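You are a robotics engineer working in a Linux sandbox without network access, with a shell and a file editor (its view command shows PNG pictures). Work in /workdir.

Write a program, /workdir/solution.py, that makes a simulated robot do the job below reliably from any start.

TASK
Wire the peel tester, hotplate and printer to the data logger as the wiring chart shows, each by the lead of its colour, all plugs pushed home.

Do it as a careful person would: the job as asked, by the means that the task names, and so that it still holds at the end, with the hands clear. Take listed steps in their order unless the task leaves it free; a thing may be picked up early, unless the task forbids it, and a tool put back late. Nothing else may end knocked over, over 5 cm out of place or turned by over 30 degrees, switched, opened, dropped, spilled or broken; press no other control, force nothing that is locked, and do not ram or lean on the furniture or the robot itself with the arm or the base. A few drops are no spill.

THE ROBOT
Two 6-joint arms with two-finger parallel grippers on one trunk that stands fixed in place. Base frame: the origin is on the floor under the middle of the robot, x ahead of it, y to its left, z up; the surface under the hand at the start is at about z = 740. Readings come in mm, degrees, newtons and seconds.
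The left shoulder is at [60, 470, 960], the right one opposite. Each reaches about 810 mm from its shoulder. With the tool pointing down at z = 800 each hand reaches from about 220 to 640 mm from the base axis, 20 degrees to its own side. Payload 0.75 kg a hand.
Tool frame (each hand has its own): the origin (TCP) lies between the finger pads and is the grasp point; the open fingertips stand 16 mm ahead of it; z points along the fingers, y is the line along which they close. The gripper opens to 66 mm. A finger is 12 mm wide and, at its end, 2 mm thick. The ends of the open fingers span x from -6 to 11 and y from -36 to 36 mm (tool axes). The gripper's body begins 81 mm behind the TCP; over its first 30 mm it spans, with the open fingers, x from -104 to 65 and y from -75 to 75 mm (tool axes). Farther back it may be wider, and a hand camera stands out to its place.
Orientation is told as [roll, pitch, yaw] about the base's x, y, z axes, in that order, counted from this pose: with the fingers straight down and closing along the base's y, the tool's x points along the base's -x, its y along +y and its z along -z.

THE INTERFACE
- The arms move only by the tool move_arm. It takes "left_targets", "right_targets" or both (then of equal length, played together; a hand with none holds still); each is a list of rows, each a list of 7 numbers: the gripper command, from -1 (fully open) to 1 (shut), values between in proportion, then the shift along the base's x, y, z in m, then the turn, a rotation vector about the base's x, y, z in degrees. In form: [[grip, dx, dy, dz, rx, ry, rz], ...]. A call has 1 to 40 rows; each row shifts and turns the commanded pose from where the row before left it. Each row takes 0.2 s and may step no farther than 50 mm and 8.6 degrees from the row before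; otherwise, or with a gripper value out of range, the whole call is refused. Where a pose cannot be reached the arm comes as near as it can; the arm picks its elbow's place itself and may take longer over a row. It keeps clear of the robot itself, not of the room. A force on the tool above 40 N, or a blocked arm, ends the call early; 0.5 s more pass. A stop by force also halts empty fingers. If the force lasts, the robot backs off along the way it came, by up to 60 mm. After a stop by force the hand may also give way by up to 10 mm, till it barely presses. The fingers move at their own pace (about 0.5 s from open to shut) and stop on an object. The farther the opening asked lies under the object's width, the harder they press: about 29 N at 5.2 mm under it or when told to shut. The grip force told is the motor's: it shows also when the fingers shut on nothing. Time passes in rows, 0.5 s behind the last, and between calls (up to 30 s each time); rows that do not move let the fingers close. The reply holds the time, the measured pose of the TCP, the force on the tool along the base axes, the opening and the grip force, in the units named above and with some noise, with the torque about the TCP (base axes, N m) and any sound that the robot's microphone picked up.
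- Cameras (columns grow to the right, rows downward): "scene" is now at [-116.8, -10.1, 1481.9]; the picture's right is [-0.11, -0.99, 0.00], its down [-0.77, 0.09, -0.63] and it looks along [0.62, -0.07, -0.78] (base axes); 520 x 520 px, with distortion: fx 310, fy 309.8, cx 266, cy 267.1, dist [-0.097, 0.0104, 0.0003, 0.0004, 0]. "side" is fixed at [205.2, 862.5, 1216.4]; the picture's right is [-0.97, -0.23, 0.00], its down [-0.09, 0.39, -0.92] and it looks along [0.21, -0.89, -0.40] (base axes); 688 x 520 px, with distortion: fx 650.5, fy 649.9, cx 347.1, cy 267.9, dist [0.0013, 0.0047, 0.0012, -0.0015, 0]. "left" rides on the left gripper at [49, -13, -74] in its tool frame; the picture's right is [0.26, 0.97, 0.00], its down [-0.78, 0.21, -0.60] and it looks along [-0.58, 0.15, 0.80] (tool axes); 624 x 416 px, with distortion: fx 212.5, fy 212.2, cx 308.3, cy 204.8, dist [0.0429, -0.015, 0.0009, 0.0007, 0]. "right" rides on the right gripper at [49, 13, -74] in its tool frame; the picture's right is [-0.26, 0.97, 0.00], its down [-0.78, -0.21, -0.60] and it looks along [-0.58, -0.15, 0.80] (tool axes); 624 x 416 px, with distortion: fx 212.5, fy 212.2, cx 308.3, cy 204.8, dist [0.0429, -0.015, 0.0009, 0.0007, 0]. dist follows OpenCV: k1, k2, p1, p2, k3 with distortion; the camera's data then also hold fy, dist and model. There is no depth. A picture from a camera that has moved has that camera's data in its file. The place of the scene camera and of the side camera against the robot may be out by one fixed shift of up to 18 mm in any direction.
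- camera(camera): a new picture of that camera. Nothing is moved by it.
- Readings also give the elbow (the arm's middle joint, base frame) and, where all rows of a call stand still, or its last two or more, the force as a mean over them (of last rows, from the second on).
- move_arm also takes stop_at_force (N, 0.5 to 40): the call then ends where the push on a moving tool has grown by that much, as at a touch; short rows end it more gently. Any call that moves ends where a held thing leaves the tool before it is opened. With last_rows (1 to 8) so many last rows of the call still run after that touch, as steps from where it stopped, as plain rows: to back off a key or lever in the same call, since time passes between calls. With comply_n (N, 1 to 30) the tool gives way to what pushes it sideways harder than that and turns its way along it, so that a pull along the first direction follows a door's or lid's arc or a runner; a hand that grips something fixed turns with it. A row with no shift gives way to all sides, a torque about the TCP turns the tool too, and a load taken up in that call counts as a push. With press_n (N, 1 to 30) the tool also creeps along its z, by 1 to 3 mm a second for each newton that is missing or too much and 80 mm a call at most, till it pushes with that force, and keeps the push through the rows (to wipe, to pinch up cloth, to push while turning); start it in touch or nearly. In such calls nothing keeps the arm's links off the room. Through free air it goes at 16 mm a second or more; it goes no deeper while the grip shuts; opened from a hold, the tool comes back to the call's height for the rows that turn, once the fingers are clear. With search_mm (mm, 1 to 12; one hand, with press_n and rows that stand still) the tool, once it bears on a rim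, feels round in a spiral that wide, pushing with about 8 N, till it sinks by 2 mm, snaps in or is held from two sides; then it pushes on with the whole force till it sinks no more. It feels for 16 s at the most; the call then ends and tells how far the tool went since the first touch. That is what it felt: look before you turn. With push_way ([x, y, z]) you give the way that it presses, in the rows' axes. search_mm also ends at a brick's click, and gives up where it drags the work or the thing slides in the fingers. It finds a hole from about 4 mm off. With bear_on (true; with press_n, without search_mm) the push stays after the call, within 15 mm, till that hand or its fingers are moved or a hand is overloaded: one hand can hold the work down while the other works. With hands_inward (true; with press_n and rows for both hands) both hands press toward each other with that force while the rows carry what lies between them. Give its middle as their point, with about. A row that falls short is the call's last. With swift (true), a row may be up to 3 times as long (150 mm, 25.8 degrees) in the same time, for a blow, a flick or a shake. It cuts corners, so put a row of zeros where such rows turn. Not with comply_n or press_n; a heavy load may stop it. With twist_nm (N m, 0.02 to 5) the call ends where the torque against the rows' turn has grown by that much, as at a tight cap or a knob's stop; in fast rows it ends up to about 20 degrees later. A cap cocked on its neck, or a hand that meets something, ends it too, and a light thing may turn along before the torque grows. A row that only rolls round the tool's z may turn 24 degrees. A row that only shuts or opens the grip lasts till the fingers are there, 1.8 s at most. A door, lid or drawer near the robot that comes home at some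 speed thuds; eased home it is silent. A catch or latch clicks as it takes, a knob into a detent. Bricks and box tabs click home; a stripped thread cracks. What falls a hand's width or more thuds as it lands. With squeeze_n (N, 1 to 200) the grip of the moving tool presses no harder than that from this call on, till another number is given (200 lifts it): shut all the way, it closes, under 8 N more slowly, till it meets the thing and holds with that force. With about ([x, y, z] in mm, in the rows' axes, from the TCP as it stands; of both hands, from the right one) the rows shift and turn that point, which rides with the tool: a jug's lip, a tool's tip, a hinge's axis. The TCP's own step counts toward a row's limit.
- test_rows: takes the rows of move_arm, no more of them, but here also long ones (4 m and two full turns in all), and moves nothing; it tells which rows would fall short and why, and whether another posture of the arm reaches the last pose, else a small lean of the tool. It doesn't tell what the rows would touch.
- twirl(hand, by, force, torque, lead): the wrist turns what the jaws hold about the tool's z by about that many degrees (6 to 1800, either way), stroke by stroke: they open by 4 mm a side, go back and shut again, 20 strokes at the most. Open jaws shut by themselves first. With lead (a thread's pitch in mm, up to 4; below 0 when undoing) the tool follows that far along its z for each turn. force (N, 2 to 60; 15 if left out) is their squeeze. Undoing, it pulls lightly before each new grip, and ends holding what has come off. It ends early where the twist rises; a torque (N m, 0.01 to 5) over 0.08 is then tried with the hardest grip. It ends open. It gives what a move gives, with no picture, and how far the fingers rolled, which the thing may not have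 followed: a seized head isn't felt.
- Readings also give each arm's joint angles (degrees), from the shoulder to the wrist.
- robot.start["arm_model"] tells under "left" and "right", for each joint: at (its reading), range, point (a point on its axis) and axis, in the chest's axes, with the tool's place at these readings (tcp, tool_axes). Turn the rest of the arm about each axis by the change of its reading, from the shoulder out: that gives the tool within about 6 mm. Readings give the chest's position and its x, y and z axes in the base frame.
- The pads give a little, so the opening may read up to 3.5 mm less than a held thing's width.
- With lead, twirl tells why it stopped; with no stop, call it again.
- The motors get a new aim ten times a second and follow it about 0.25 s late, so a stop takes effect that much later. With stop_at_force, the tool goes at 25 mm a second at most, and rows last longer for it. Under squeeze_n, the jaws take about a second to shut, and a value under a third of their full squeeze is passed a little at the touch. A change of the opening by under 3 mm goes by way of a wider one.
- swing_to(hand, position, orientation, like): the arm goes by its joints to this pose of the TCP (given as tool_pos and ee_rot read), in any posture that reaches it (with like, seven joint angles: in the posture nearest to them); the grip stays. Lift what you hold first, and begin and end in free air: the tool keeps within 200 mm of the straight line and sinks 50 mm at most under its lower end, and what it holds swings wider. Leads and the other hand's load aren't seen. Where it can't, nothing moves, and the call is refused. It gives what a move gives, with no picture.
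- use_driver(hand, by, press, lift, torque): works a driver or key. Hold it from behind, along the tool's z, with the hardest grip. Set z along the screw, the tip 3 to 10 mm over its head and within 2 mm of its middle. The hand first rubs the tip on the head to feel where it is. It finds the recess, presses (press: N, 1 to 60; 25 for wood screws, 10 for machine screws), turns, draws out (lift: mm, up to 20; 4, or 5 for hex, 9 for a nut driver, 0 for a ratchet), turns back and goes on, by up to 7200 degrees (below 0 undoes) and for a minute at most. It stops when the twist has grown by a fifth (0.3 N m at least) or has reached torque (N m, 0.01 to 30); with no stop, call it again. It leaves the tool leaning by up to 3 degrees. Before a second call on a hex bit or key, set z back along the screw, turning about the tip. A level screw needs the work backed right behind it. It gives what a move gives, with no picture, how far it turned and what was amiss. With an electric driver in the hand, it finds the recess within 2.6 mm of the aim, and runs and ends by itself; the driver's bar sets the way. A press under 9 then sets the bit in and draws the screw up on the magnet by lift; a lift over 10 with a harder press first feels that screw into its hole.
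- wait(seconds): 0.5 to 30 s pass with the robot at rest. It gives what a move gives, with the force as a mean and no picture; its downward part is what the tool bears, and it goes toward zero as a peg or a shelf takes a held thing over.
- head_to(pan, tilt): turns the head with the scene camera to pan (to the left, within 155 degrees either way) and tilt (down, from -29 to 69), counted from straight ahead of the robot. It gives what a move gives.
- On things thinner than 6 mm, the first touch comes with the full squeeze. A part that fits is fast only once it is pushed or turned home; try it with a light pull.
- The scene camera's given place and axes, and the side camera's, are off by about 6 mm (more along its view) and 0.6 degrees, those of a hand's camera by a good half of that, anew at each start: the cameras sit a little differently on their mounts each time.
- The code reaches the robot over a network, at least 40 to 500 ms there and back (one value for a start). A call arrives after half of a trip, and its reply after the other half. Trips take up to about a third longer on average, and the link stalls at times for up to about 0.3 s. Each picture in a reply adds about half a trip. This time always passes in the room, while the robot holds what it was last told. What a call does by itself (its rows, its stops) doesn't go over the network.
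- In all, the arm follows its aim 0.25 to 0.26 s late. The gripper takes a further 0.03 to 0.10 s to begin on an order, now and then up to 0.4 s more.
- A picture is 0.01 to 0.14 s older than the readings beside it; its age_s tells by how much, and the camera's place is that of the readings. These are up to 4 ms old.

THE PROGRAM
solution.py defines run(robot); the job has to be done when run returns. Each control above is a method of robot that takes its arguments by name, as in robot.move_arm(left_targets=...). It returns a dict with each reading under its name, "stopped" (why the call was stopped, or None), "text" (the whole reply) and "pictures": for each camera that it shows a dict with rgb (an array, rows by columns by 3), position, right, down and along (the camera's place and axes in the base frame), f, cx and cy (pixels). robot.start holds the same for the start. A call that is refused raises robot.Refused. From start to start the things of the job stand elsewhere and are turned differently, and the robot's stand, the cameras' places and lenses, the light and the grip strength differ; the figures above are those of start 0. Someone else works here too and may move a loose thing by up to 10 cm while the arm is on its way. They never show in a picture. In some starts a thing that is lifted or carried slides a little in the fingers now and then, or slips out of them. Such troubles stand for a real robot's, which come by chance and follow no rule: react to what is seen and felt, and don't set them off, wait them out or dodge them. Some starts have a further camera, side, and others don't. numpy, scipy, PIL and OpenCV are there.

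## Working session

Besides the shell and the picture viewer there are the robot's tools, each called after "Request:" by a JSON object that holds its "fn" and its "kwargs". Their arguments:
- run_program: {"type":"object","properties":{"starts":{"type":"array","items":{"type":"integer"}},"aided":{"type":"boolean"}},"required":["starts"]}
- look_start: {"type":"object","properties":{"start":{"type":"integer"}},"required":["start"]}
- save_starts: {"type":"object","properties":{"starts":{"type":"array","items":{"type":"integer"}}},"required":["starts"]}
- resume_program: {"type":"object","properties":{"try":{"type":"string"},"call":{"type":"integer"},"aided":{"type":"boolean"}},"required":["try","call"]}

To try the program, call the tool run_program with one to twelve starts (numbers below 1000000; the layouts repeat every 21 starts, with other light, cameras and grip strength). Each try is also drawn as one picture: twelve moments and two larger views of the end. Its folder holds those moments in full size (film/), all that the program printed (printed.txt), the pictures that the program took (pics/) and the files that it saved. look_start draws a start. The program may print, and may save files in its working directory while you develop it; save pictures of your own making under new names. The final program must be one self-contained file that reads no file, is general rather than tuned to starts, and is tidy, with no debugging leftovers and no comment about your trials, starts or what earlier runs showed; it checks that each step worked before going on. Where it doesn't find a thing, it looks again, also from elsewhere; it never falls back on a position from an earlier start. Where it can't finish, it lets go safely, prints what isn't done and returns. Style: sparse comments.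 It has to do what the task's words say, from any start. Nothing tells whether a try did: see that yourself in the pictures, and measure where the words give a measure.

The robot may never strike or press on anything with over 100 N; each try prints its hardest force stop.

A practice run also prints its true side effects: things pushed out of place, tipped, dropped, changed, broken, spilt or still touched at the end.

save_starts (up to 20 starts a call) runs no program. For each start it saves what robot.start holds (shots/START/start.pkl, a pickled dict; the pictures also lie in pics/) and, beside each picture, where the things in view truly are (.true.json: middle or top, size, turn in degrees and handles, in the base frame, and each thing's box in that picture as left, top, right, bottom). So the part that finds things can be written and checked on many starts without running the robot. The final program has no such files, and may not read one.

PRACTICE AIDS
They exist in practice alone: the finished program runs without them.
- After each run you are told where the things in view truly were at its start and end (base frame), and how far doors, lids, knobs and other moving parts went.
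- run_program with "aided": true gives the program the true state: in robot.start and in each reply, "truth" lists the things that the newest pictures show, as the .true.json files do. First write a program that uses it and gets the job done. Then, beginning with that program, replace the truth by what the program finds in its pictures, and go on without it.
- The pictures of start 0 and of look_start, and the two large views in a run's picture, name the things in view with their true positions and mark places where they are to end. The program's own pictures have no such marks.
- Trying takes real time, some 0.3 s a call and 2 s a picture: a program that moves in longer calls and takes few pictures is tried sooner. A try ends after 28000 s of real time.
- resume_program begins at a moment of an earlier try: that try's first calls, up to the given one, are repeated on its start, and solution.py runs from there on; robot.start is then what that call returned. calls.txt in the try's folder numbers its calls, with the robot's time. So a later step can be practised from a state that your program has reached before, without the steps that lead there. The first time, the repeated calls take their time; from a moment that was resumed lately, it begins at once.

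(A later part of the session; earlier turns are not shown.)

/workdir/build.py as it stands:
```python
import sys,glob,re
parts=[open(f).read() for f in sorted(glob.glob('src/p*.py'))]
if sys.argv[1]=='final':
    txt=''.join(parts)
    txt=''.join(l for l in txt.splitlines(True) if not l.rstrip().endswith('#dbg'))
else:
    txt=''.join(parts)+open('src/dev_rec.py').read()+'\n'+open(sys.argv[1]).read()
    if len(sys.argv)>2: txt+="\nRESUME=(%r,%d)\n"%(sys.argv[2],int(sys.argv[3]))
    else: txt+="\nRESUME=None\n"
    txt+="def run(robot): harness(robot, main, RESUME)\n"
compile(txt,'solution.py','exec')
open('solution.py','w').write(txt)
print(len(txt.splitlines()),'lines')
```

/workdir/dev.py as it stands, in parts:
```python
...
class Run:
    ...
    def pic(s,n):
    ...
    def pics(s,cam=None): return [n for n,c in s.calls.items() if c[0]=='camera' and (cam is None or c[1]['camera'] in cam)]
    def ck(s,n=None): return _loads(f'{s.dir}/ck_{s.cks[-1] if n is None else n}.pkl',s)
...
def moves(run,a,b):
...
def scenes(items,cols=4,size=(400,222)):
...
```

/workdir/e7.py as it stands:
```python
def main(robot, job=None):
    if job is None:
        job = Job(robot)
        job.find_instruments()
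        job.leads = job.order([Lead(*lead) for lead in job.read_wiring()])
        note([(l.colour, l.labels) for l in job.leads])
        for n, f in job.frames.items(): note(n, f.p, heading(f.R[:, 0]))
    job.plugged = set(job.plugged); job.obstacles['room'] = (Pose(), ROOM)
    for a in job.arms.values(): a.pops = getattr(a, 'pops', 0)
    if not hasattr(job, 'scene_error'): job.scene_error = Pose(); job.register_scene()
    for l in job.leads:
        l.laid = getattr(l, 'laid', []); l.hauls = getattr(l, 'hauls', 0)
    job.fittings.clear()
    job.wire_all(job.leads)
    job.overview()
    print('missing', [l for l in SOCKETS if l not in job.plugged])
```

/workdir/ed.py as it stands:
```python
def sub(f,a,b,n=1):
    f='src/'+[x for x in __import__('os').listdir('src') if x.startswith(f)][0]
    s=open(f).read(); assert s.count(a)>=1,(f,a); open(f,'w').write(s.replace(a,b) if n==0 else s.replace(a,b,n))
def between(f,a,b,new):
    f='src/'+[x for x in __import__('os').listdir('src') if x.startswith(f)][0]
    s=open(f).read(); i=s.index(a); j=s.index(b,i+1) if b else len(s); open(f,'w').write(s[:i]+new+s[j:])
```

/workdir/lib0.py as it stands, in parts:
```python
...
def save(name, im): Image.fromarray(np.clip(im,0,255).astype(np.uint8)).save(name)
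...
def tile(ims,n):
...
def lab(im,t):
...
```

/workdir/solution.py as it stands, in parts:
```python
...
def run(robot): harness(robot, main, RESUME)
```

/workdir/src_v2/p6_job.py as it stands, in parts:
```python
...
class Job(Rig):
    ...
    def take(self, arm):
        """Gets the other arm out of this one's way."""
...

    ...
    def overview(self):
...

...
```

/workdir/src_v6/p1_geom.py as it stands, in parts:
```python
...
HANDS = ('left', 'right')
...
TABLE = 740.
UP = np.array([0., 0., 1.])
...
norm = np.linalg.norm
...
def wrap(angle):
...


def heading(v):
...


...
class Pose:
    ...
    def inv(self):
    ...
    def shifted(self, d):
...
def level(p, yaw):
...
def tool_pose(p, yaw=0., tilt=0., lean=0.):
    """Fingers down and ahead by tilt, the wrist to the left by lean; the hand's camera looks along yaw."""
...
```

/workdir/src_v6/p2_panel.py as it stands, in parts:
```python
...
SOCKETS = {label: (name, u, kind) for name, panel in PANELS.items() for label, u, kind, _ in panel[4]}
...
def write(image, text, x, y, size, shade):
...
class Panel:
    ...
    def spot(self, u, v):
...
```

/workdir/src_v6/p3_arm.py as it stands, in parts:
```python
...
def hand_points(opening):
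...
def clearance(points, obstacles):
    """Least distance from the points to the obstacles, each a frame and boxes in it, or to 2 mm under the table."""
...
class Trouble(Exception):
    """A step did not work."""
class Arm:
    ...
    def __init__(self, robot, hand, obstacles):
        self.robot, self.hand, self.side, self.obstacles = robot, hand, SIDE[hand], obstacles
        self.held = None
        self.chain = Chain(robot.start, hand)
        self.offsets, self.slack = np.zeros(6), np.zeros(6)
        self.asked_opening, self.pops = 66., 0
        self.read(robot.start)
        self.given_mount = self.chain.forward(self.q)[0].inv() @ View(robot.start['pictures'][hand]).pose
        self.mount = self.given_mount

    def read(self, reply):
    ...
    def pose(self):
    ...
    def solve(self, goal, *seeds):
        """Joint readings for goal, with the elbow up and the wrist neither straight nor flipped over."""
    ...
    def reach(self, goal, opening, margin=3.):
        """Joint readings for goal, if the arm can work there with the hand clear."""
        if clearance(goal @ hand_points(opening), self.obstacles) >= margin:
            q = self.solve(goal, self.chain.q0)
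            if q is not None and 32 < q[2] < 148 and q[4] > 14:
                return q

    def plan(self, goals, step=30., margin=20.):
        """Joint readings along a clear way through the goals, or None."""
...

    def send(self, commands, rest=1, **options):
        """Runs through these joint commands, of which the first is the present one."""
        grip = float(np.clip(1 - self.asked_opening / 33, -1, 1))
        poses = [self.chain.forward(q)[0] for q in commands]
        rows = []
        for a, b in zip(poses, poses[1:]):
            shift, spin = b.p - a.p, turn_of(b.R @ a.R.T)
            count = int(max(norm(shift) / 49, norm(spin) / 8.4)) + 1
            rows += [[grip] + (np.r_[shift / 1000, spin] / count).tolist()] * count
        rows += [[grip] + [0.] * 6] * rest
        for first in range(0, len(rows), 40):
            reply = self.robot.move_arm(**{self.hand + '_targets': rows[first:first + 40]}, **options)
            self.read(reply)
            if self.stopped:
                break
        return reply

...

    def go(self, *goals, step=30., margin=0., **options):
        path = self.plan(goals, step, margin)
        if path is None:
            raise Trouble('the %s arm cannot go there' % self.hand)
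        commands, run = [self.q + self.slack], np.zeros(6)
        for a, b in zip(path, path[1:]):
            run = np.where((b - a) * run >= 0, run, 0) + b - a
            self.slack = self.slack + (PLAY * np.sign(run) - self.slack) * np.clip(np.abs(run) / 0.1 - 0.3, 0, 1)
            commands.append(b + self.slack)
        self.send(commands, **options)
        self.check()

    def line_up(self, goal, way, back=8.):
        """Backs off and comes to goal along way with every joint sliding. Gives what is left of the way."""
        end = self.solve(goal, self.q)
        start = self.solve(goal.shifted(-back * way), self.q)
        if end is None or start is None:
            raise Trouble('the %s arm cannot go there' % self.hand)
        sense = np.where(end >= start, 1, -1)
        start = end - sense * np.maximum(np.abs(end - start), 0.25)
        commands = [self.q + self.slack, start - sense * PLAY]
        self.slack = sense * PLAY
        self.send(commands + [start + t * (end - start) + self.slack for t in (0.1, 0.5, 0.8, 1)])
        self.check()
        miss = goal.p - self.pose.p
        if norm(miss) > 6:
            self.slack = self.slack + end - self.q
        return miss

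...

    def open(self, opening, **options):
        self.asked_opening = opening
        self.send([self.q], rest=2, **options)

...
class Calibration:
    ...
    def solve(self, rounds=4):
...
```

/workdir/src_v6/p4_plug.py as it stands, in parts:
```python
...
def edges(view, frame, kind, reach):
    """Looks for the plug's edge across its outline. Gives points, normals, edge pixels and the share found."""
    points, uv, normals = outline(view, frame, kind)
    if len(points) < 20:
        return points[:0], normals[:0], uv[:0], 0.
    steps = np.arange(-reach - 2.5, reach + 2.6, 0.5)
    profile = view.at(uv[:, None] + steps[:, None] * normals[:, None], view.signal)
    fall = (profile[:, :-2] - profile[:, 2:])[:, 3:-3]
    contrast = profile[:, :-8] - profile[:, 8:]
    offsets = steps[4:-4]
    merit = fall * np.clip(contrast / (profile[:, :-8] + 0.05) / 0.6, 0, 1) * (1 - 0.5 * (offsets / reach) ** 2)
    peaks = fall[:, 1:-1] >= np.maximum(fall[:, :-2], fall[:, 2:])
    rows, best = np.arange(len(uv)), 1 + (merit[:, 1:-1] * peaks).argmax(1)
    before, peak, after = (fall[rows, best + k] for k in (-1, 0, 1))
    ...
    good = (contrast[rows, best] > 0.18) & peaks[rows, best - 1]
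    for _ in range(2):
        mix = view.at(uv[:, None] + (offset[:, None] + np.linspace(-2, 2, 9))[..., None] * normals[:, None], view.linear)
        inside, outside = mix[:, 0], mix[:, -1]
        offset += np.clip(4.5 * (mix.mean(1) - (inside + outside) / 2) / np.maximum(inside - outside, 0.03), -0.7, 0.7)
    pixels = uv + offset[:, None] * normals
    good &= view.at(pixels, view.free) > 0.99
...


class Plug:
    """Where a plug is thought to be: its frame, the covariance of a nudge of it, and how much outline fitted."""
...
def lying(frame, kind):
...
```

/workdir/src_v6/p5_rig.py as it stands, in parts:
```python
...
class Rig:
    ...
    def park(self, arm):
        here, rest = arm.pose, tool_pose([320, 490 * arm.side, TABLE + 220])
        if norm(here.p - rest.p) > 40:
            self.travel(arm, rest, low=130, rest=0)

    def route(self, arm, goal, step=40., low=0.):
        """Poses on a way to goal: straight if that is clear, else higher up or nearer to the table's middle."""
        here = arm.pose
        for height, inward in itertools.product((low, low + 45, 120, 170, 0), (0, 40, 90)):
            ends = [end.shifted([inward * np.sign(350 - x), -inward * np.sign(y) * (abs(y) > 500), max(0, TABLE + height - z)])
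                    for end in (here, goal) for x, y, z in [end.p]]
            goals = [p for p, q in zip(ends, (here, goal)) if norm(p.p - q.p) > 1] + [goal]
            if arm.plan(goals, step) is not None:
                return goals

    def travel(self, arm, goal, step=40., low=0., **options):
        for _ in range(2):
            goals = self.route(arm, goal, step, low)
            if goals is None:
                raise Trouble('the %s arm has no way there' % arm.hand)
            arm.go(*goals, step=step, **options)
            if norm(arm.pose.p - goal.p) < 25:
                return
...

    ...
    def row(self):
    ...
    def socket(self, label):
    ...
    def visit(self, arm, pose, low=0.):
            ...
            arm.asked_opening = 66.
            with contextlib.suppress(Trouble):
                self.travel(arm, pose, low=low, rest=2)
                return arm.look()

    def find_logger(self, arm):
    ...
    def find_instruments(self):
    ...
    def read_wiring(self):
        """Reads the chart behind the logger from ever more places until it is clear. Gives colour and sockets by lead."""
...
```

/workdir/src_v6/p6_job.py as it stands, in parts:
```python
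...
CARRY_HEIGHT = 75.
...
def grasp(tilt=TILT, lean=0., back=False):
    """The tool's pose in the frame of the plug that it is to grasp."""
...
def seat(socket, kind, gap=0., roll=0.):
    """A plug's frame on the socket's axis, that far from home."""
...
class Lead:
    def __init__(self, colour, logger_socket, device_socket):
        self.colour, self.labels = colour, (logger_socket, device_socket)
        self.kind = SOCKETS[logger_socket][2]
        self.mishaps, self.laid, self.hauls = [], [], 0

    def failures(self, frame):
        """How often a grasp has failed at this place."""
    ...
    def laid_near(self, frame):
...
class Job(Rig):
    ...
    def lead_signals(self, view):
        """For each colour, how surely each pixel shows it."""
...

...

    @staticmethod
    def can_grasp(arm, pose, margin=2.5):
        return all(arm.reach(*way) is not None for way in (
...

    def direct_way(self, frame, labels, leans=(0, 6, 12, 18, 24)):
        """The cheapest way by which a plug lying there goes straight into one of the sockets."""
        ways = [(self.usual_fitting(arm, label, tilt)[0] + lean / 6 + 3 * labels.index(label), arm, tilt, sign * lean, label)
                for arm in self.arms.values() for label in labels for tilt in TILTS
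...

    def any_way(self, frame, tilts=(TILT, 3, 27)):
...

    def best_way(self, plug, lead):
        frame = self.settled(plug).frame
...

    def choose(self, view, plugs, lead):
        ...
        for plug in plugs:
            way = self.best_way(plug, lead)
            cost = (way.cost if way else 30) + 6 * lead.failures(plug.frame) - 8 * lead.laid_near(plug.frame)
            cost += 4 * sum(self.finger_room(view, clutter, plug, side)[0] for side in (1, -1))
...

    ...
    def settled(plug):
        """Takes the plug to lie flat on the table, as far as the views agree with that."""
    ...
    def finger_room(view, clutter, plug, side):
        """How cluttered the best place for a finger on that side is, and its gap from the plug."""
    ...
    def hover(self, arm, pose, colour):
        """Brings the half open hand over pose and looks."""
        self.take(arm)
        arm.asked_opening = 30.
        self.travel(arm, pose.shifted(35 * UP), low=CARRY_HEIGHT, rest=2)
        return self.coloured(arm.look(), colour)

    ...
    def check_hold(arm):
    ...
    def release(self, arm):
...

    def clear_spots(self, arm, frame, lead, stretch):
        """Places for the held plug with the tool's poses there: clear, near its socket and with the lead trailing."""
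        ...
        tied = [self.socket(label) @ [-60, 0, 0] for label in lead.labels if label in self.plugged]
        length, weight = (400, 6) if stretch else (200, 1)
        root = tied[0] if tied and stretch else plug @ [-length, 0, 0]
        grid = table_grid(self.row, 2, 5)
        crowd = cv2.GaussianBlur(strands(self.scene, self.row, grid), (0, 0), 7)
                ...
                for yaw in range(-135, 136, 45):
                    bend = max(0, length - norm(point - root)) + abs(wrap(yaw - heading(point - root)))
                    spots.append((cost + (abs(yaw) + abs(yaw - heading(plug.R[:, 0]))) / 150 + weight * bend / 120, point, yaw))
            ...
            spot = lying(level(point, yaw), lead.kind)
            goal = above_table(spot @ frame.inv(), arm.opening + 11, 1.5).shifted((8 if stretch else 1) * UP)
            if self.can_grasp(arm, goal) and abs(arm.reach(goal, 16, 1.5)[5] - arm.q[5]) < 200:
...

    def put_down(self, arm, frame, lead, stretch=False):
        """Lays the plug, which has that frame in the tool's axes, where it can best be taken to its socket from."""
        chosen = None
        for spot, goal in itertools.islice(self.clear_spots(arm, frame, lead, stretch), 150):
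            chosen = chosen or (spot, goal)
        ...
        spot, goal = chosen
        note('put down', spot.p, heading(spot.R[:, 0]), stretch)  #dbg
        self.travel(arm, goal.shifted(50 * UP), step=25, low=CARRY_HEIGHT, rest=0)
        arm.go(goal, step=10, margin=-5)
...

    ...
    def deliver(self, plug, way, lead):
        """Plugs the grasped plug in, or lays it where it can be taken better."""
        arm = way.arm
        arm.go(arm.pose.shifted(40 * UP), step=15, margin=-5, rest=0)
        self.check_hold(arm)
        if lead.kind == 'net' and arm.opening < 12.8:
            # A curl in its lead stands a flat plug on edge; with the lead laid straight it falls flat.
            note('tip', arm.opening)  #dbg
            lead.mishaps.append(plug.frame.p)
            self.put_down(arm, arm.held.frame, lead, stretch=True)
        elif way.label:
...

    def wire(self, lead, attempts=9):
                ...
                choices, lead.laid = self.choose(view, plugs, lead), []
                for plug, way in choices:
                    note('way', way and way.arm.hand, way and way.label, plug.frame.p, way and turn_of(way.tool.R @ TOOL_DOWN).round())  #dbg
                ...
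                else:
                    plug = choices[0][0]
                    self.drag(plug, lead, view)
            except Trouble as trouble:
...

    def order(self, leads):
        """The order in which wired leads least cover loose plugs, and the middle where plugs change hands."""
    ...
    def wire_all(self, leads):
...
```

```bash
cd /workdir && python3 - <<'EOF'
from ed import *
between('p5','    def route(','    def travel(','''    def route(self, arm, goal, step=40., low=0.):
        """Poses on a way to goal: straight if that is clear, else higher up or nearer to the middle of the arm's room."""
        here = arm.pose

        def beside(end, height, inward):
            way = np.array([350, 200 * arm.side, end.p[2]]) - end.p
            return end.shifted(way * min(1, inward / (norm(way) + 1)) + max(0, TABLE + height - end.p[2]) * UP)

        for height, inward in itertools.product((low, low + 45, 120, 170, 0), (0, 40, 90, 160)):
            ends = [beside(end, height, inward) for end in (here, goal)]
            goals = [p for p, q in zip(ends, (here, goal)) if norm(p.p - q.p) > 1] + [goal]
            if arm.plan(goals, step) is not None:
                return goals

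''')
sub('p3',"        if norm(miss) > 6:\n            self.slack = self.slack + end - self.q\n        return miss",
"        self.blocked = norm(miss) > 6 and (norm(miss) > 13 or -self.force @ way > 6)\n        if self.blocked:\n            self.slack = self.slack + end - self.q\n        return miss")
sub('p3',"self.asked_opening, self.pops = 66., 0","self.asked_opening, self.pops, self.blocked = 66., 0, False")
sub('p6',"""        for _ in range(2):
            miss = arm.line_up(clear, -UP, 11)
            if not 2 < norm(miss) < 6:
                break
""","""        for enough in (2, 3.5, 6):
            miss = arm.line_up(clear, -UP, 11)
            if norm(miss) < enough or arm.blocked:
                break
""")
EOF
cat > t12.py <<'EOF'
exec(open('dev.py').read())
def test(run,ck,n,hand,goal,held=None):
    r=Run(run); job=r.ck(ck); a=job.arms[hand]
    m=max(k for k in r.calls if k<=n and hand+'_tool_pos' in r.calls[k][2]); a.read(r.calls[m][2]); a.asked_opening=30.
    if held: a.held=Plug('jack',grasp(held).inv(),np.ones(6))
    g=goal(job,a); w=job.route(a,g,25,75); print(run,n,a.pose.p.round(),w and [x.p.round() for x in w])
test('025_start162',197,212,'left',lambda j,a:seat(j.socket('TRAVEL'),'jack',36).shifted(28*UP)@grasp(22),22)
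test('025_start161',480,495,'right',lambda j,a:seat(j.socket('PROBE'),'jack',36).shifted(28*UP)@grasp(15),15)
test('025_start165',195,208,'left',lambda j,a:seat(j.socket('TRAVEL'),'jack',36).shifted(28*UP)@grasp(15),15)
for yaw in (-120,-90,-60,0,60,90): test('025_start160',584,588,'right',lambda j,a:(lying(level([254.3,-121,0],yaw),'net')@grasp(29,-6)).shifted(35*UP))
test('024_start137',133,137,'right',lambda j,a:(lying(level([265.6,-180.8,0],-94),'jack')@grasp(15)).shifted(35*UP))
test('024_start143',640,644,'left',lambda j,a:(lying(level([286.8,199,0],-21),'jack')@grasp(15)).shifted(35*UP))
test('024_start133',760,765,'right',lambda j,a:(lying(level([281.7,-84.3,0],-130),'net')@grasp(15)).shifted(35*UP))
os.system("./lg 025_start160 | grep '^\\[588\\] plugs' | cut -c1-150")
scenes([('025_start160',[515,562,585,608,641,658,697,713,745,794,898,1024])],4,(400,222))
EOF
python3 t12.py
```

```text
[588] plugs [ 256. -119. 747.] [([ 254.3, -121. , 747.1], [ -7., 0., -123.], 1), ([ 383.2, -240.7, 746.1], [ 0., 3., 112.], 0.38))]
025_start162 212 [ 309. -136.  792.] [array([313., -97., 860.]), array([453., 295., 860.]), array([482., 322., 815.])]
025_start161 495 [330. 144. 788.] [array([335.,  54., 815.]), array([ 409., -246.,  815.]), array([ 479., -301.,  815.])]
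025_start165 208 [ 332. -151.  791.] [array([337., -61., 815.]), array([404., 228., 815.]), array([483., 270., 815.])]
025_start160 588 [ 268. -142.  816.] None
025_start160 588 [ 268. -142.  816.] None
025_start160 588 [ 268. -142.  816.] None
025_start160 588 [ 268. -142.  816.] None
025_start160 588 [ 268. -142.  816.] None
025_start160 588 [ 268. -142.  816.] [array([ 301., -165.,  816.]), array([ 287., -153.,  815.]), array([ 256., -129.,  794.])]
024_start137 137 [ 289. -197.  814.] [array([ 328., -199.,  815.]), array([ 304., -187.,  815.]), array([ 266., -177.,  793.])]
024_start143 644 [292. 230. 808.] None
024_start133 765 [ 292. -115.  814.] None
```

View /workdir/v/a.png

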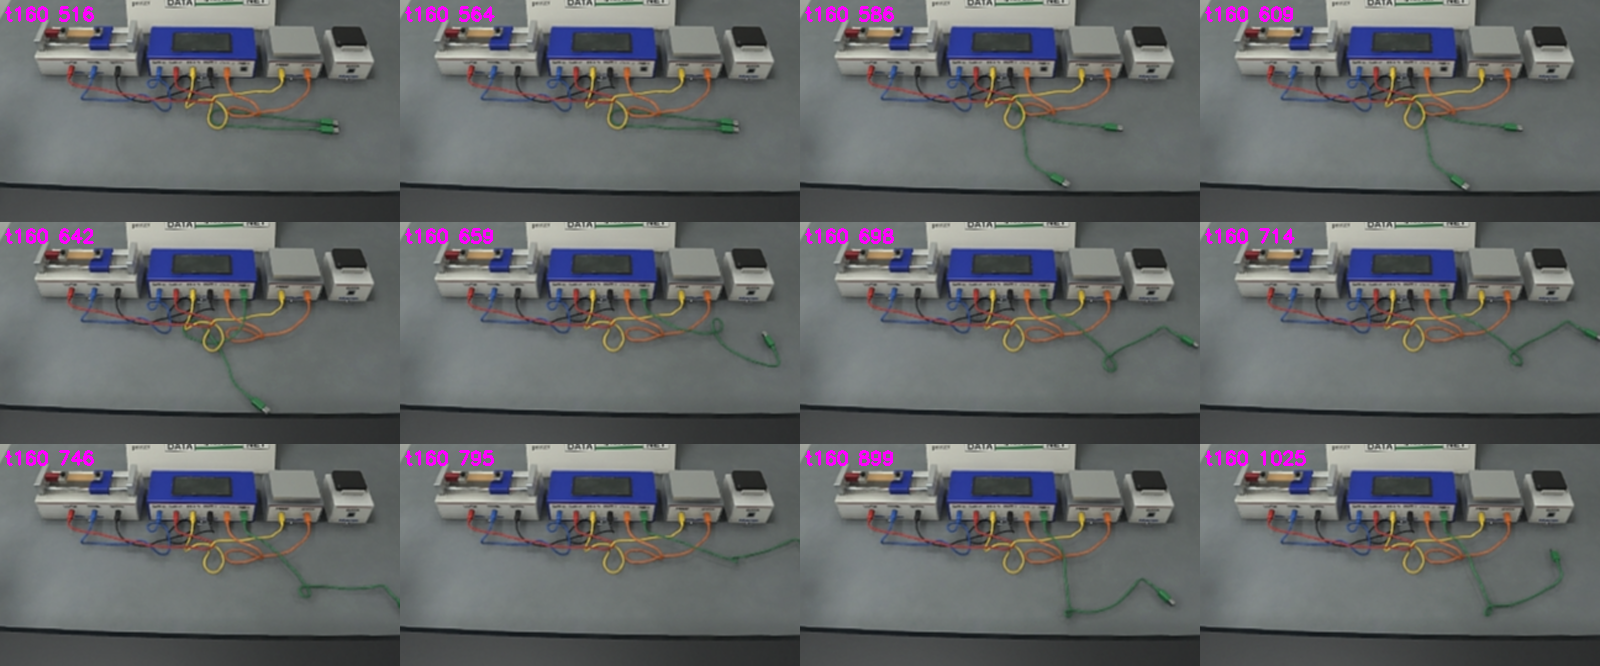

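```bash
cd /workdir && cat > t12.py <<'EOF'
exec(open('dev.py').read())
def test(run,ck,n,hand,goal,held=None):
    r=Run(run); job=r.ck(ck); a=job.arms[hand]
    m=max(k for k in r.calls if k<=n and hand+'_tool_pos' in r.calls[k][2]); a.read(r.calls[m][2]); a.asked_opening=30.
    g=goal(job,a); print(run,a.q.round(),a.solve(g,a.q,a.chain.q0),clearance(a.pose@hand_points(30),job.obstacles),clearance(g@hand_points(30),job.obstacles), a.chain.limits[:,1])
    for h in (75,120,170):
        e=[x.shifted((TABLE+h-x.p[2])*UP) for x in (a.pose,g)]; print(h,[a.solve(x,a.q,a.chain.q0) for x in e],[a.plan(e[:k]) is not None for k in (1,2)])
test('025_start160',584,588,'right',lambda j,a:(lying(level([254.3,-121,0],-123),'net')@grasp(29,-6)).shifted(35*UP))
test('024_start143',640,644,'left',lambda j,a:(lying(level([286.8,199,0],-21),'jack')@grasp(15)).shifted(35*UP))
test('024_start133',760,765,'right',lambda j,a:(lying(level([281.7,-84.3,0],-130),'net')@grasp(15)).shifted(35*UP))
EOF
python3 t12.py;  L(){ ./lg $1 | awk -F'[][]' -v a=$2 -v b=$3 '$2>=a && $2<=b' | grep "push\|hold\|slip\|above\|wide\|TROU\|socket" | cut -c1-150; }; L 025_start156 47 163; L 025_start160 897 1022; L 025_start161 543 665; L 025_start164 124 178; L 025_start164 450 557
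```

```text
025_start160 [ 60.  21. 112.  -6.  46.  67.] [  62.18   44.73   78.52   -1.93   86.06 -170.13] 9.597501852169103 9.295522579026965 [175.  70. 178. 175. 126. 175.]
75 [array([ 60.09,  21.15, 112.05,  -6.42,  45.73,  66.92]), array([  62.18,   42.48,   78.26,   -1.93,   88.57, -170.25])] [True, False]
120 [array([ 60.09,  15.76, 109.87,  -5.66,  53.24,  65.76]), array([  62.18,   38.21,   76.68,   -1.94,   94.41, -170.52])] [True, False]
170 [array([ 60.09,  10.91, 105.98,  -5.08,  61.94,  64.66]), array([  62.18,   34.45,   73.23,   -1.99,  101.61, -170.86])] [True, True]
024_start143 [  34.   10.  143.   78.   22. -120.] [ 55.41  15.57 130.22 -24.7   25.07  50.61] 16.84456201299986 1.3528272157852825 [175.  70. 178. 175. 126. 175.]
75 [array([  34.31,    8.66,  142.38,   74.27,   22.32, -115.23]), array([ 55.41,  11.73, 129.64, -21.53,  29.24,  47.11])] [True, False]
120 [array([ 34.31,  -0.46, 140.59,  50.48,  26.93, -89.49]), array([ 55.41,   4.82, 127.41, -17.4 ,  38.02,  42.26])] [False, False]
170 [array([ 34.32,  -8.67, 136.81,  35.05,  35.34, -71.86]), array([ 55.41,  -1.36, 123.36, -14.81,  47.99,  38.82])] [False, False]
024_start133 [ 51.  18. 125.  59.  15. -77.] [  58.85   41.96   79.84    2.71   72.49 -171.14] 17.70525069293069 26.04851878662572 [175.  70. 178. 175. 126. 175.]
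75 [array([ 50.7 ,  18.17, 125.17,  58.36,  14.72, -76.86]), array([  58.85,   39.68,   79.29,    2.67,   75.32, -171.01])] [True, False]
120 [array([ 50.71,  11.23, 123.68,  38.94,  20.41, -56.47]), array([  58.85,   35.69,   77.14,    2.63,   81.45, -170.76])] [False, False]
170 [array([ 50.71,   4.77, 120.47,  27.61,  28.56, -44.01]), array([  58.85,   32.28,   73.05,    2.6 ,   88.95, -170.45])] [False, False]
[52] above [382.7 242.67 745.1 ] [ 2.21 -0.03 0. ] 1 1.00
[54] above [342.83 241.41 744.74] [-1.16 -0.02 -0. ] 1 1.00
[61] hold 11.00 [-0.2 0.45 13.56] [ 0.02 0.45 0.16 0.08 -0.33 0.93] 0.77 0.94
[64] slip? [ 0.43 -0.37] [-0.02 -0.01 -1.74] 0.83
[64] socket 10 [-0.1 -0.18 -0.26]
[73] push left CH 3 0 False [-2.58 0.81 -0.03] [-1.4 0.05 -0.9 ] -28 74.84 10.90
[82] push left CH 3 1 False [-2.14 0.68 2.17] [-0.53 0.62 -0.12] -28 75.25 10.90
[92] push left CH 3 2 False [-2.8 1.08 -0.94] [-0.72 -0.47 -1.93] -28 74.89 11.00
[95] slip? [1.85 0.05] [ 0.72 -0.01 -4.93] 0.90
[95] socket 10 [-0.23 -0.2 -0.15]
[104] push left CH 3 3 False [-2.17 2.92 0.88] [-0.76 0.83 -0.12] -28 74.83 10.90
[114] push left CH 3 4 False [-3.66 1.48 2.87] [-0.52 0.72 -0.43] -28 76.34 10.90
[124] push left CH 3 5 False [-3.13 -2.07 0.67] [-2.35 -5.98 -0.49] -28 74.73 10.90
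[127] slip? [1.97 0.47] [ 0.9 0.04 -4.61] 0.89
[127] socket 11 [-0.1 -0.16 -0.33]
[136] push left CH 3 6 False [-2.1 1.59 -1.93] [-0.66 -0.14 -2.15] -28 74.48 10.90
[146] push left CH 3 7 False [-4.26 4.16 1.47] [-1.48 1.58 -1.16] -28 76.14 10.90
[156] push left CH 3 8 False [-3.89 4.05 -1.73] [-1.77 0.13 -4.43] -28 76.46 10.90
[157] TROUBLE the yellow plug did not go into CH 3
[903] above [ 319.12 -363.3 749.06] [-10.57 -0.51 -0.05] 0.67 1.00
[909] hold 12.10 [-0.4 0.18 12.35] [-0.07 0.18 0.86 -1.28 -0.32 0.89] 0.64 1.00
[912] slip? [ 0.03 -0.25] [ 0.78 -0.93 -3. ] 0.64
[912] socket 1 [ 0.01 -0.07 0.04]
[923] push right DATA 0 False [-2.65 -1.11 0.41] [ 0.35 -0.38 -3.31] 0 106.67 12.20
[934] push right DATA 1 False [-3.63 -1.65 1.92] [ 1.52 1.1 -2.6 ] 0 106.75 12.20
[945] push right DATA 2 False [-2.63 -1. -1.1 ] [ 1.6 0.38 -3.16] 0 106.63 12.20
[948] slip? [ 0.16 -0.25] [ 0.41 -0.54 -2.43] 0.62
[948] socket 0 [0. 0. 0.]
[959] push right DATA 3 False [-3.94 -2.8 0.79] [ 1.45 -0.58 -1.56] 0 106.72 12.20
[969] push right DATA 4 False [-1.11 -2.1 5.52] [ 1.42 -1.06 4.12] 0 106.94 12.20
[980] push right DATA 5 False [-2.88 1.36 -0.4 ] [ 1.15 2.3 -1.75] 0 106.69 12.20
[983] slip? [-0.12 -0.14] [ 0.49 -0.61 -1.49] 0.60
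[983] socket 1 [ 0.05 -0.25 0.14]
[994] push right DATA 6 False [-3.36 -1.43 -2.42] [ 1.41 -0.91 -3.46] 0 106.97 12.20
[1005] push right DATA 7 False [-3.81 -3.88 1.61] [ 1.52 -3.03 -0.09] 0 106.74 12.20
[1015] push right DATA 8 False [-2.24 -3.72 -0.86] [ 1.59 -2.42 -3.31] 0 106.91 12.20
[1016] TROUBLE the green plug did not go into DATA
[552] above [482.39 235.29 746.79] [-3.57 5.6 0.17] 0.64 0.84
[557] hold 11.90 [ 0.1 0. 14.27] [0. 0. 0. 0. 0. 0.] 0.00 0.74
[560] slip? [ 9.28 10.44] [ 4.31 2.68 -1.94] 0.34
[560] socket 1 [-0.34 0.44 0.06]
[570] push left MOTOR 0 False [-2.6 1.29 0.46] [ 1.23 -0.82 0.09] -14 76.44 11.80
[581] push left MOTOR 1 False [-3.55 0.89 1.16] [ 2.06 -1.18 0.64] -14 75.84 11.80
[592] push left MOTOR 2 False [-3.52 1.44 -1.56] [ 2.01 -1.96 -2.83] -14 76.25 11.80
[595] slip? [2.51 2.44] [ 1.36 0.37 -1.95] 0.42
[595] socket 1 [-0.42 0.25 0.05]
[605] push left MOTOR 3 False [-3.94 3.89 0.85] [-0.88 -0.74 -1.27] -14 77.50 11.80
[615] push left MOTOR 4 False [-3.55 1.41 2.86] [ 0.28 -0.55 -0.04] -14 77.08 11.80
[626] push left MOTOR 5 False [-2.69 -1.74 0.25] [ 2.28 -1.6 -1.29] -14 76.26 11.90
[629] slip? [1.56 1.82] [ 1.17 0.02 -0.94] 0.41
[629] socket 1 [-0.1 0.31 -0.11]
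[639] push left MOTOR 6 False [-2.89 1.14 -2.84] [ 1.01 -1.35 -2.45] -14 76.02 11.80
[648] push left MOTOR 7 False [-3.56 3.38 2.01] [-3.04 2.99 -1.7 ] -14 79.41 11.80
[658] push left MOTOR 8 False [-2.38 2.37 -0.99] [-0.14 -0.89 -1.29] -14 77.11 11.80
[659] TROUBLE the black plug did not go into MOTOR
[130] above [ 329.51 -425.29 745.97] [ 0.47 0.05 -0. ] 0.96 1.00
[134] hold 11.10 [-2.04 0.33 13.89] [-0.02 0.33 0.62 -1.43 -0.48 0.29] 0.74 1.00
[137] slip? [ 0.3 -0.17] [ 0.64 -0.49 -1.85] 0.93
[137] socket 3 [0.14 0.61 0.17]
[147] push right CH 1 0 False [-2.1 -0.84 -0.55] [-0.58 1.28 -0.54] 35 58.57 11.00
[169] push right CH 1 1 False [-2.14 -1.39 2.75] [ 8.24 1.84 -1.63] 35 58.12 11.00
[170] TROUBLE the blue plug did not go into CH 1
[456] above [385.54 59.17 745.4 ] [ 4.63 0.67 -0.03] 1 1.00
[463] hold 11.10 [-1.51 0.93 14.3 ] [-0.11 0.93 -0.3 0.49 -0.29 0.74] 0.84 1.00
[466] slip? [-0.02 -0.68] [-0.27 -0.03 -1.09] 0.92
[466] socket 5 [ 0.26 0.01 -0.16]
[477] push left CH 3 0 False [-2.93 0.42 0.79] [ 0.22 -1.54 -1.1 ] -14 73.54 11.10
[487] push left CH 3 1 False [-2.52 0.7 2.94] [-0.17 -0.79 0.85] -14 74.07 11.10
[497] push left CH 3 2 False [-3.59 2.86 -2.38] [-1.74 -2. -3.25] -14 75.48 11.10
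[500] slip? [ 0.44 -0.5 ] [-0.48 0.33 -1.42] 0.85
[500] socket 5 [-0.01 -0. -0.38]
[510] push left CH 3 3 False [-2.72 1.87 2.2 ] [-0.83 -2.02 1.9 ] -14 74.34 11.10
[520] push left CH 3 4 False [-2.78 1.78 3.23] [-0.35 -2.38 2.29] -14 74.95 11.10
[530] push left CH 3 5 False [-2.62 -0.78 -0.27] [-0.93 -2.81 -1.91] -14 73.54 11.10
[533] slip? [ 0.29 -1.54] [-0.92 0.29 -2.97] 0.90
[533] socket 5 [-0.01 0.05 -0.42]
[556] push left CH 3 6 True [-3.05 1.11 -2. ] [17.48 -0.31 0.17] -14 70.73 11.30
```

```bash
cd /workdir && python3 -c "
exec(open('dev.py').read())
moves('025_start160',907,911); moves('025_start161',551,559); moves('025_start156',357,364);  moves('025_start156',375,379)
r=Run('025_start161'); print(r.calls[556][2]['text'][:300])
ims=[lab(cv2.resize(Run(run).pic(n)['rgb'],(400,267),interpolation=cv2.INTER_AREA),run[-3:]+' %d'%n) for run,a,b in (('025_start161',547,560),('025_start156',352,380),('025_start160',903,912)) for n in Run(run).pics(HANDS) if a<=n<=b]
save('v/a.png',tile(ims,4))
"
```

```text
907 r 2 g0.45 [-2. -1. -0.] -> [ 323. -363.  761.] [ -17.  -15. -144.] F [-2. -2.  1.] q [ 15.  27. 121.  13.  53. 151.] 17.8  
908 r 2 g1.00 [0. 0. 0.] -> [ 323. -363.  761.] [ -17.  -15. -144.] F [-1. -1.  2.] q [ 15.  27. 121.  13.  53. 151.] 12.1  
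909 camera {'camera': 'right'}
910 r 3 g1.00 [ 4.  1. 48.] -> [ 325. -362.  803.] [ -17.  -15. -144.] F [-1. -0. -3.] q [ 15.  20. 120.  12.  60. 153.] 13.0  
911 r 21 g1.00 [155. -18.   4.] -> [ 480. -378.  810.] [  2. -13.  -4.] F [-2. -1.  2.] q [ 13.  23. 111.  -3.  33.  20.] 12.2  
551 l 17 g0.09 [ 55. -20. -33.] -> [480. 237. 793.] [-13. -19.  96.] F [-0. -0.  1.] q [ 38.  40.  85. -26.  61. 145.] 29.8  
552 camera {'camera': 'left'}
553 l 3 g0.18 [ 3. -4. -8.] -> [479. 236. 771.] [-12. -11.  87.] F [ 5. -4. -3.] q [ 36.  38.  92. -22.  47. 136.] 26.8  
554 l 6 g0.18 [  2.   0. -18.] -> [481. 235. 764.] [-13. -11.  87.] F [-3.  2.  2.] q [ 36.  40.  92. -23.  46. 137.] 26.8  
555 l 6 g0.18 [-1.  1. -3.] -> [480. 237. 762.] [-13. -11.  87.] F [-3.  2.  3.] q [ 36.  40.  93. -23.  45. 137.] 27.2  
556 l 2 g1.00 [0. 0. 0.] -> [482. 237. 762.] [-13. -11.  87.] F [ 1. -1.  0.] q [ 36.  40.  92. -23.  45. 137.] 11.9   row 1 (left hand): the force on the tool passed its limit at 40 N (the readings
557 camera {'camera': 'left'}
558 l 3 g1.00 [ 2. -2. 53.] -> [481. 239. 803.] [-13. -11.  87.] F [ 1. -1. -4.] q [ 36.  34.  92. -22.  50. 135.] 11.9  
559 l 19 g1.00 [   1. -123.   -2.] -> [485. 114. 813.] [-13. -12.   1.] F [-4.  3.  1.] q [39. 39. 81.  2. 42. 38.] 11.9  
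357 l 3 g0.21 [ -0.   2. -33.] -> [276.  22. 775.] [ -9. -15. -75.] F [ 0. -1.  2.] q [ 59.  37.  94.  21.  38. -33.] 26.0  
358 l 6 g0.21 [ 5. -5. -9.] -> [278.  20. 763.] [-10. -15. -75.] F [-1.  3.  2.] q [ 59.  39.  93.  22.  38. -34.] 26.0  
359 l 6 g0.21 [-3.  1. -1.] -> [276.  20. 763.] [ -9. -15. -75.] F [-1.  1.  2.] q [ 59.  39.  94.  22.  37. -33.] 26.0  
360 l 2 g0.55 [0. 0. 0.] -> [276.  20. 763.] [ -9. -15. -75.] F [-2.  4.  1.] q [ 59.  39.  93.  22.  38. -33.] 15.7  
361 l 2 g0.55 [-4.  7. -6.] -> [273.  24. 760.] [-10. -15. -75.] F [0. 1. 1.] q [ 59.  39.  94.  22.  37. -33.] 11.0   row 2 (left hand): the held thing left the tool; the commanded pose is now the 
362 l 2 g0.33 [0. 0. 0.] -> [271.  23. 760.] [-10. -14. -75.] F [-1.  2.  2.] q [ 60.  39.  94.  22.  38. -33.] 21.8  
363 l 4 g0.33 [ 5.  4. 57.] -> [276.  30. 806.] [-10. -14. -75.] F [ 0. -0. -3.] q [ 58.  33.  95.  20.  43. -31.] 21.7  
364 r 2 g0.01 [0. 0. 0.] -> [ 322. -485.  978.] [ 1. -1. -2.] F [2. 0. 0.] q [ -4. -16. 123.   1.  72.  -3.] 32.6  
375 l 6 g0.21 [-3.  2. -1.] -> [274.  26. 760.] [ -3. -15. -77.] F [-3.  3.  2.] q [ 62.  38.  96.  12.  33. -25.] 25.9  
376 l 2 g1.00 [0. 0. 0.] -> [275.  24. 760.] [ -3. -15. -77.] F [-2.  4.  2.] q [ 62.  38.  96.  12.  32. -26.] 15.4  
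377 l 2 g0.38 [0. 0. 0.] -> [276.  24. 760.] [ -2. -16. -77.] F [1. 0. 1.] q [ 62.  38.  96.  12.  32. -26.] 20.6  
378 l 6 g0.38 [-1.  2. 11.] -> [273.  27. 760.] [ -3. -15. -77.] F [ 2. -5. -4.] q [ 62.  37.  97.  12.  33. -25.] 20.6  
379 l 2 g1.00 [0. 0. 0.] -> [274.  28. 760.] [ -3. -15. -77.] F [ 2. -5. -0.] q [ 62.  37.  97.  12.  33. -25.] 15.5  
clock: 1199.2
left_tool_pos: [481.9, 236.7, 761.7]
left_ee_rot: [-13.4, -10.8, 86.9]
left_contact_force: [0.8, -0.9, 0.1]
left_mean force: [-1.67, 1.88, 4.42]
left_moment: [-0.12, -0.03, 0.01]
left_opening: 11.9
left_gripper_force: 32.9
left_joint angles: [35.5, 39.5, 0.0, 92.5, -23.3, 44.6, 137.3]
```

View /workdir/v/a.png

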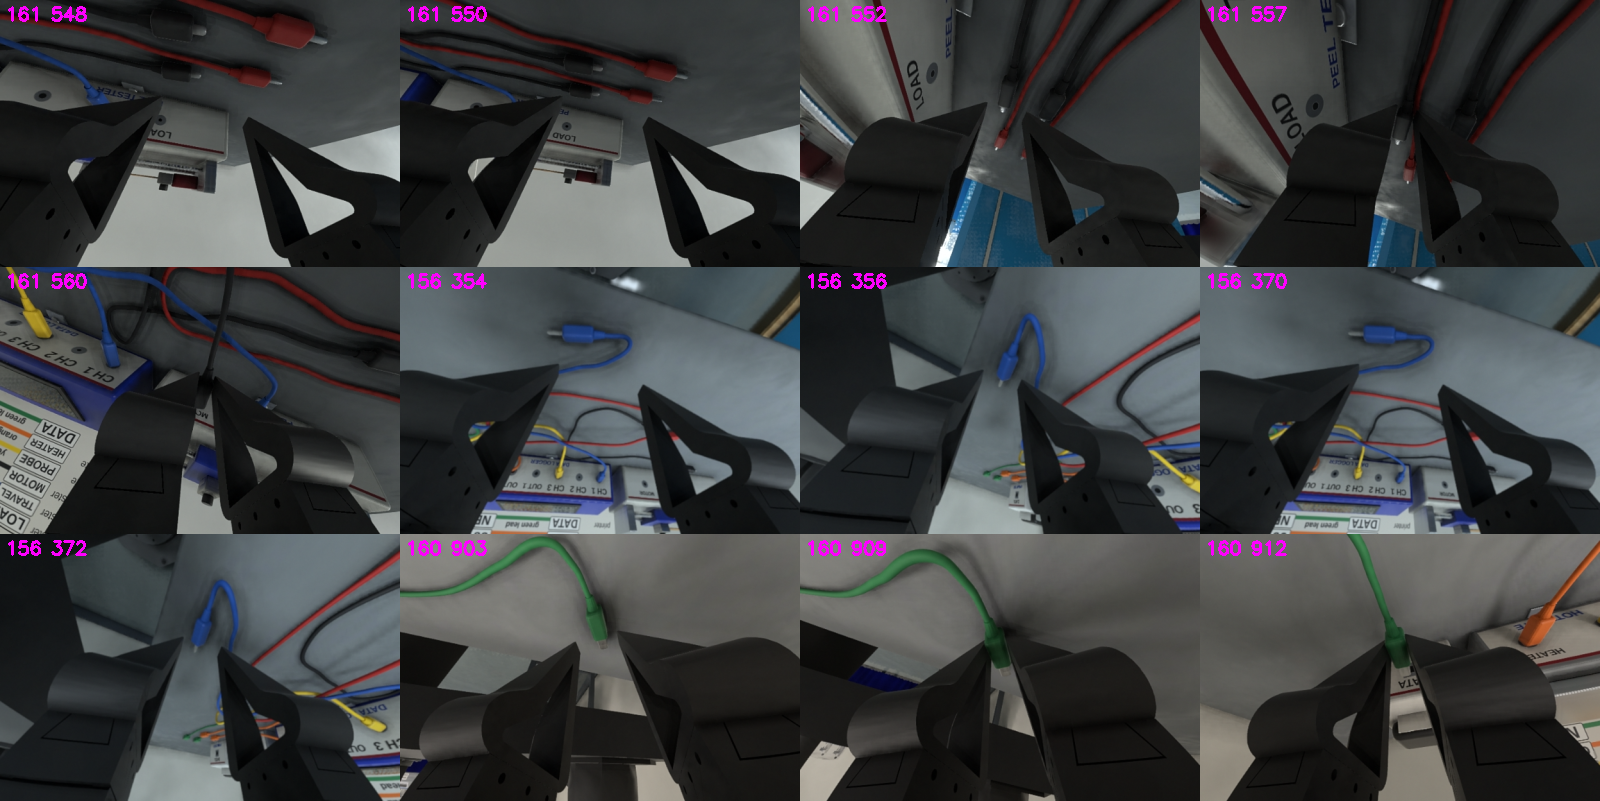

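```bash
cd /workdir && grep -h "push .* \(NET\|DATA\) " runs/02[45]*/log.txt | grep True | awk '{print $NF}' | sort -n | tr '\n' ' '; sed -n '/def check_hold/,/def in_hand/p' src/p6_job.py; cat > edit11.py <<'EOF'
from ed import *
sub('p3',"32 < q[2] < 148 and q[4] > 14:","32 < q[2] < 148 and q[4] > 14 and abs(q[5]) < self.chain.limits[5, 1] - 9:")
sub('p5',"for height, inward in itertools.product((low, low + 45, 120, 170, 0), (0, 40, 90, 160)):","for margin, height, inward in itertools.product((20, 6), (low, low + 45, 120, 170, 0), (0, 40, 90, 160)):")
sub('p5',"if arm.plan(goals, step) is not None:","if arm.plan(goals, step, margin) is not None:")
sub('p3',"""            reply = self.robot.move_arm(**{self.hand + '_targets': rows[first:first + 40]}, **options)
""","""            try:
                reply = self.robot.move_arm(**{self.hand + '_targets': rows[first:first + 40]})
            except self.robot.Refused as refusal:
                raise Trouble('a move of the %s arm was refused: %s' % (self.hand, refusal))
""")
sub('p3',"def send(self, commands, rest=1, **options):","def send(self, commands, rest=1):")
sub('p3',"def go(self, *goals, step=30., margin=0., **options):","def go(self, *goals, step=30., margin=0., rest=1):")
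sub('p3',"self.send(commands, **options)","self.send(commands, rest)")
sub('p3',"def open(self, opening, **options):","def open(self, opening):")
sub('p3',"rest=2, **options)","rest=2)")
sub('p5',"def travel(self, arm, goal, step=40., low=0., **options):","def travel(self, arm, goal, step=40., low=0., rest=0):")
sub('p5',"arm.go(*goals, step=step, **options)","arm.go(*goals, step=step, rest=rest)")
sub('p5',"self.travel(arm, rest, low=130, rest=0)","self.travel(arm, aside, low=130)")
sub('p5',"""        here, rest = arm.pose, tool_pose([320, 490 * arm.side, TABLE + 220])
        if norm(here.p - rest.p) > 40:""","""        aside = tool_pose([320, 490 * arm.side, TABLE + 220])
        if norm(arm.pose.p - aside.p) > 40:""")
sub('p6',"low=CARRY_HEIGHT, rest=0)","low=CARRY_HEIGHT)",0)
sub('p5',"""            self.take(arm)
            arm.asked_opening = 66.
            with contextlib.suppress(Trouble):
                self.travel""","""            with contextlib.suppress(Trouble):
                self.take(arm)
                arm.asked_opening = 66.
                self.travel""")
# loop-free sockets
sub('p6',"self.colour, self.labels = colour, (logger_socket, device_socket)","self.colour, self.labels = colour, [logger_socket, device_socket]")
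sub('p6',"self.mishaps, self.laid, self.hauls = [], [], 0","self.mishaps, self.laid, self.hauls, self.topples = [], [], 0, 0")
sub('p6',"lean / 6 + 3 * labels.index(label)","lean / 6 + 6 * labels.index(label)")
between('p6','    def best_way(','    @staticmethod\n    def settled','''    def best_way(self, plug, labels):
        frame = self.settled(plug).frame
        return self.direct_way(frame, [label for label in labels if label not in self.plugged]) or self.any_way(frame)

    def sockets_for(self, plug, plugs, lead):
        """The lead's sockets, first the one for this plug. Two plugs side by side keep their sides, or the lead loops."""
        for other in plugs:
            beside = plug.frame.inv() @ other.frame
            if other is not plug and beside.R[0, 0] > 0.6 and norm(beside.p) < 90:
                return sorted(lead.labels, key=lambda label: self.socket(label).p[1] * beside.p[1])
        return lead.labels

    def choose(self, view, plugs, lead):
        """The plugs, the one to go for first, each with its sockets and the way to take it if there is one."""
        clutter, choices = self.lead_signals(view).max(2), []
        for plug in plugs:
            labels = self.sockets_for(plug, plugs, lead)
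            way = self.best_way(plug, labels)
            cost = (way.cost if way else 30) + 6 * lead.failures(plug.frame) - 8 * lead.laid_near(plug.frame)
            cost += 4 * sum(self.finger_room(view, clutter, plug, side)[0] for side in (1, -1))
            # A plug next to the instruments or the table's edge is harder to get once the other end has moved.
            choices.append((cost - abs((self.row.inv() @ plug.frame.p)[0] + 190) / 8, plug, labels, way))
        return [choice[1:] for choice in sorted(choices, key=lambda choice: choice[0])[:2]]

''')
sub('p6',"way = self.best_way(plug, lead)\n            if way is None:","way = self.best_way(plug, lead.labels)\n            if way is None:")
sub('p6',"for plug, way in choices:","for plug, lead.labels, way in choices:")
sub('p6',"plug = choices[0][0]\n","plug, lead.labels, _ = choices[0]\n")
# curl
sub('p6',"def clear_spots(self, arm, frame, lead, stretch):","def clear_spots(self, arm, frame, lead, curl):")
sub('p6',"""        length, weight = (400, 6) if stretch else (200, 1)
        root = tied[0] if tied and stretch else plug @ [-length, 0, 0]
""","""        shaped = curl is not None
        length, weight = (280 if curl else 400, 6) if shaped else (200, 1)
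        root = tied[0] if tied and shaped else plug @ [-length, 0, 0]
""")
sub('p6',"abs(wrap(yaw - heading(point - root)))","abs(wrap(yaw - heading(point - root) - (curl or 0)))")
sub('p6',"(8 if stretch else 1)","(8 if shaped else 1)")
sub('p6',"""def put_down(self, arm, frame, lead, stretch=False):
        \"\"\"Lays the plug, which has that frame in the tool's axes, where it can best be taken to its socket from.\"\"\"""","""def put_down(self, arm, frame, lead, curl=None):
        \"\"\"Lays the plug, which has that frame in the tool's axes, where it can best be taken to its socket from.
        With curl, the lead is laid out and its end bent by that angle.\"\"\"""")
sub('p6',"self.clear_spots(arm, frame, lead, stretch)","self.clear_spots(arm, frame, lead, curl)")
sub('p6',"heading(spot.R[:, 0]), stretch)","heading(spot.R[:, 0]), curl)")
sub('p6',"""        arm = way.arm
        arm.go(arm.pose.shifted(40 * UP), step=15, margin=-5, rest=0)
        self.check_hold(arm)
        if lead.kind == 'net' and arm.opening < 12.8:
            # A curl in its lead stands a flat plug on edge; with the lead laid straight it falls flat.
""","""        arm, opening = way.arm, way.arm.opening
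        arm.go(arm.pose.shifted(40 * UP), step=15, margin=-5, rest=0)
        self.check_hold(arm)
        if lead.kind == 'net' and min(opening, arm.opening) < 13:
            # A twist in its lead stands a flat plug on edge; it topples when the lead lies in another curve.
""")
sub('p6',"            self.put_down(arm, arm.held.frame, lead, stretch=True)","            lead.topples += 1\n            self.put_down(arm, arm.held.frame, lead, curl=(-120, 0, 120)[lead.topples % 3])")
open('src/p7_run.py','w').write('''

def run(robot):
    job = Job(robot)
    try:
        job.find_instruments()
        job.wire_all(job.order([Lead(*lead) for lead in job.read_wiring()]))
    except Trouble as trouble:
        print('Stopped early: %s.' % trouble)
    job.withdraw()
    missing = [label for label in SOCKETS if label not in job.plugged]
    print('Not done: no plug is home in %s.' % ', '.join(missing) if missing else 'All plugs are home.')
''')
open('src/p6_job.py','a').write('''
    def withdraw(self):
        """Lets go and takes the hands clear."""
        for arm in self.arms.values():
            with contextlib.suppress(Trouble):
                if arm.held or arm.opening < 18:
                    self.release(arm)
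            with contextlib.suppress(Trouble):
                self.park(arm)
''')
s=open('e7.py').read()
s=s.replace("l.hauls = getattr(l, 'hauls', 0)","l.hauls = getattr(l, 'hauls', 0); l.topples = getattr(l, 'topples', 0)").replace("    job.overview()\n","    job.withdraw(); job.overview()\n")
open('e7.py','w').write(s)
EOF
python3 edit11.py && python3 build.py e7.py && python3 fe3.py
```

```text
14.60 14.70 14.70 14.70 14.70 14.70 14.70 14.80 14.80 14.80 14.80 14.80 14.90 14.90 14.90 14.90 14.90 14.90 14.90 14.90 14.90 14.90 14.90 14.90 15.00 15.00 15.00 15.00 15.10 15.20 15.20     def check_hold(arm):
        if not 8.5 < arm.opening < width(arm.held.kind) + 2.5:
            arm.held = None
            raise Trouble('the fingers are %.1f mm apart, not on a plug' % arm.opening)

    def in_hand(self, arm, view, colour):
1888 lines
5 [487.  50.] 10 bla(446,295,102) ind16
17 [487.  -5.] 10 yel(206,223,95) ind20
7 [537. 100.] 10 
20 [537. 100.] 10 
11 [537.   0.] 10 
12 [537.   0.] 10 bla(508,379,97) ind16
19 [537.   0.] 10 bla(508,378,97) ind16
2 [537.   0.] 10 bla(488,221,114) ind14
6 [537.   0.] 10 
```

```bash
cd /workdir && python3 - <<'EOF'
from ed import *
sub('p6',"min(opening, arm.opening) < 13:","min(opening, arm.opening) < 13.7:")
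EOF
python3 build.py e7.py
```

```text
1888 lines
```

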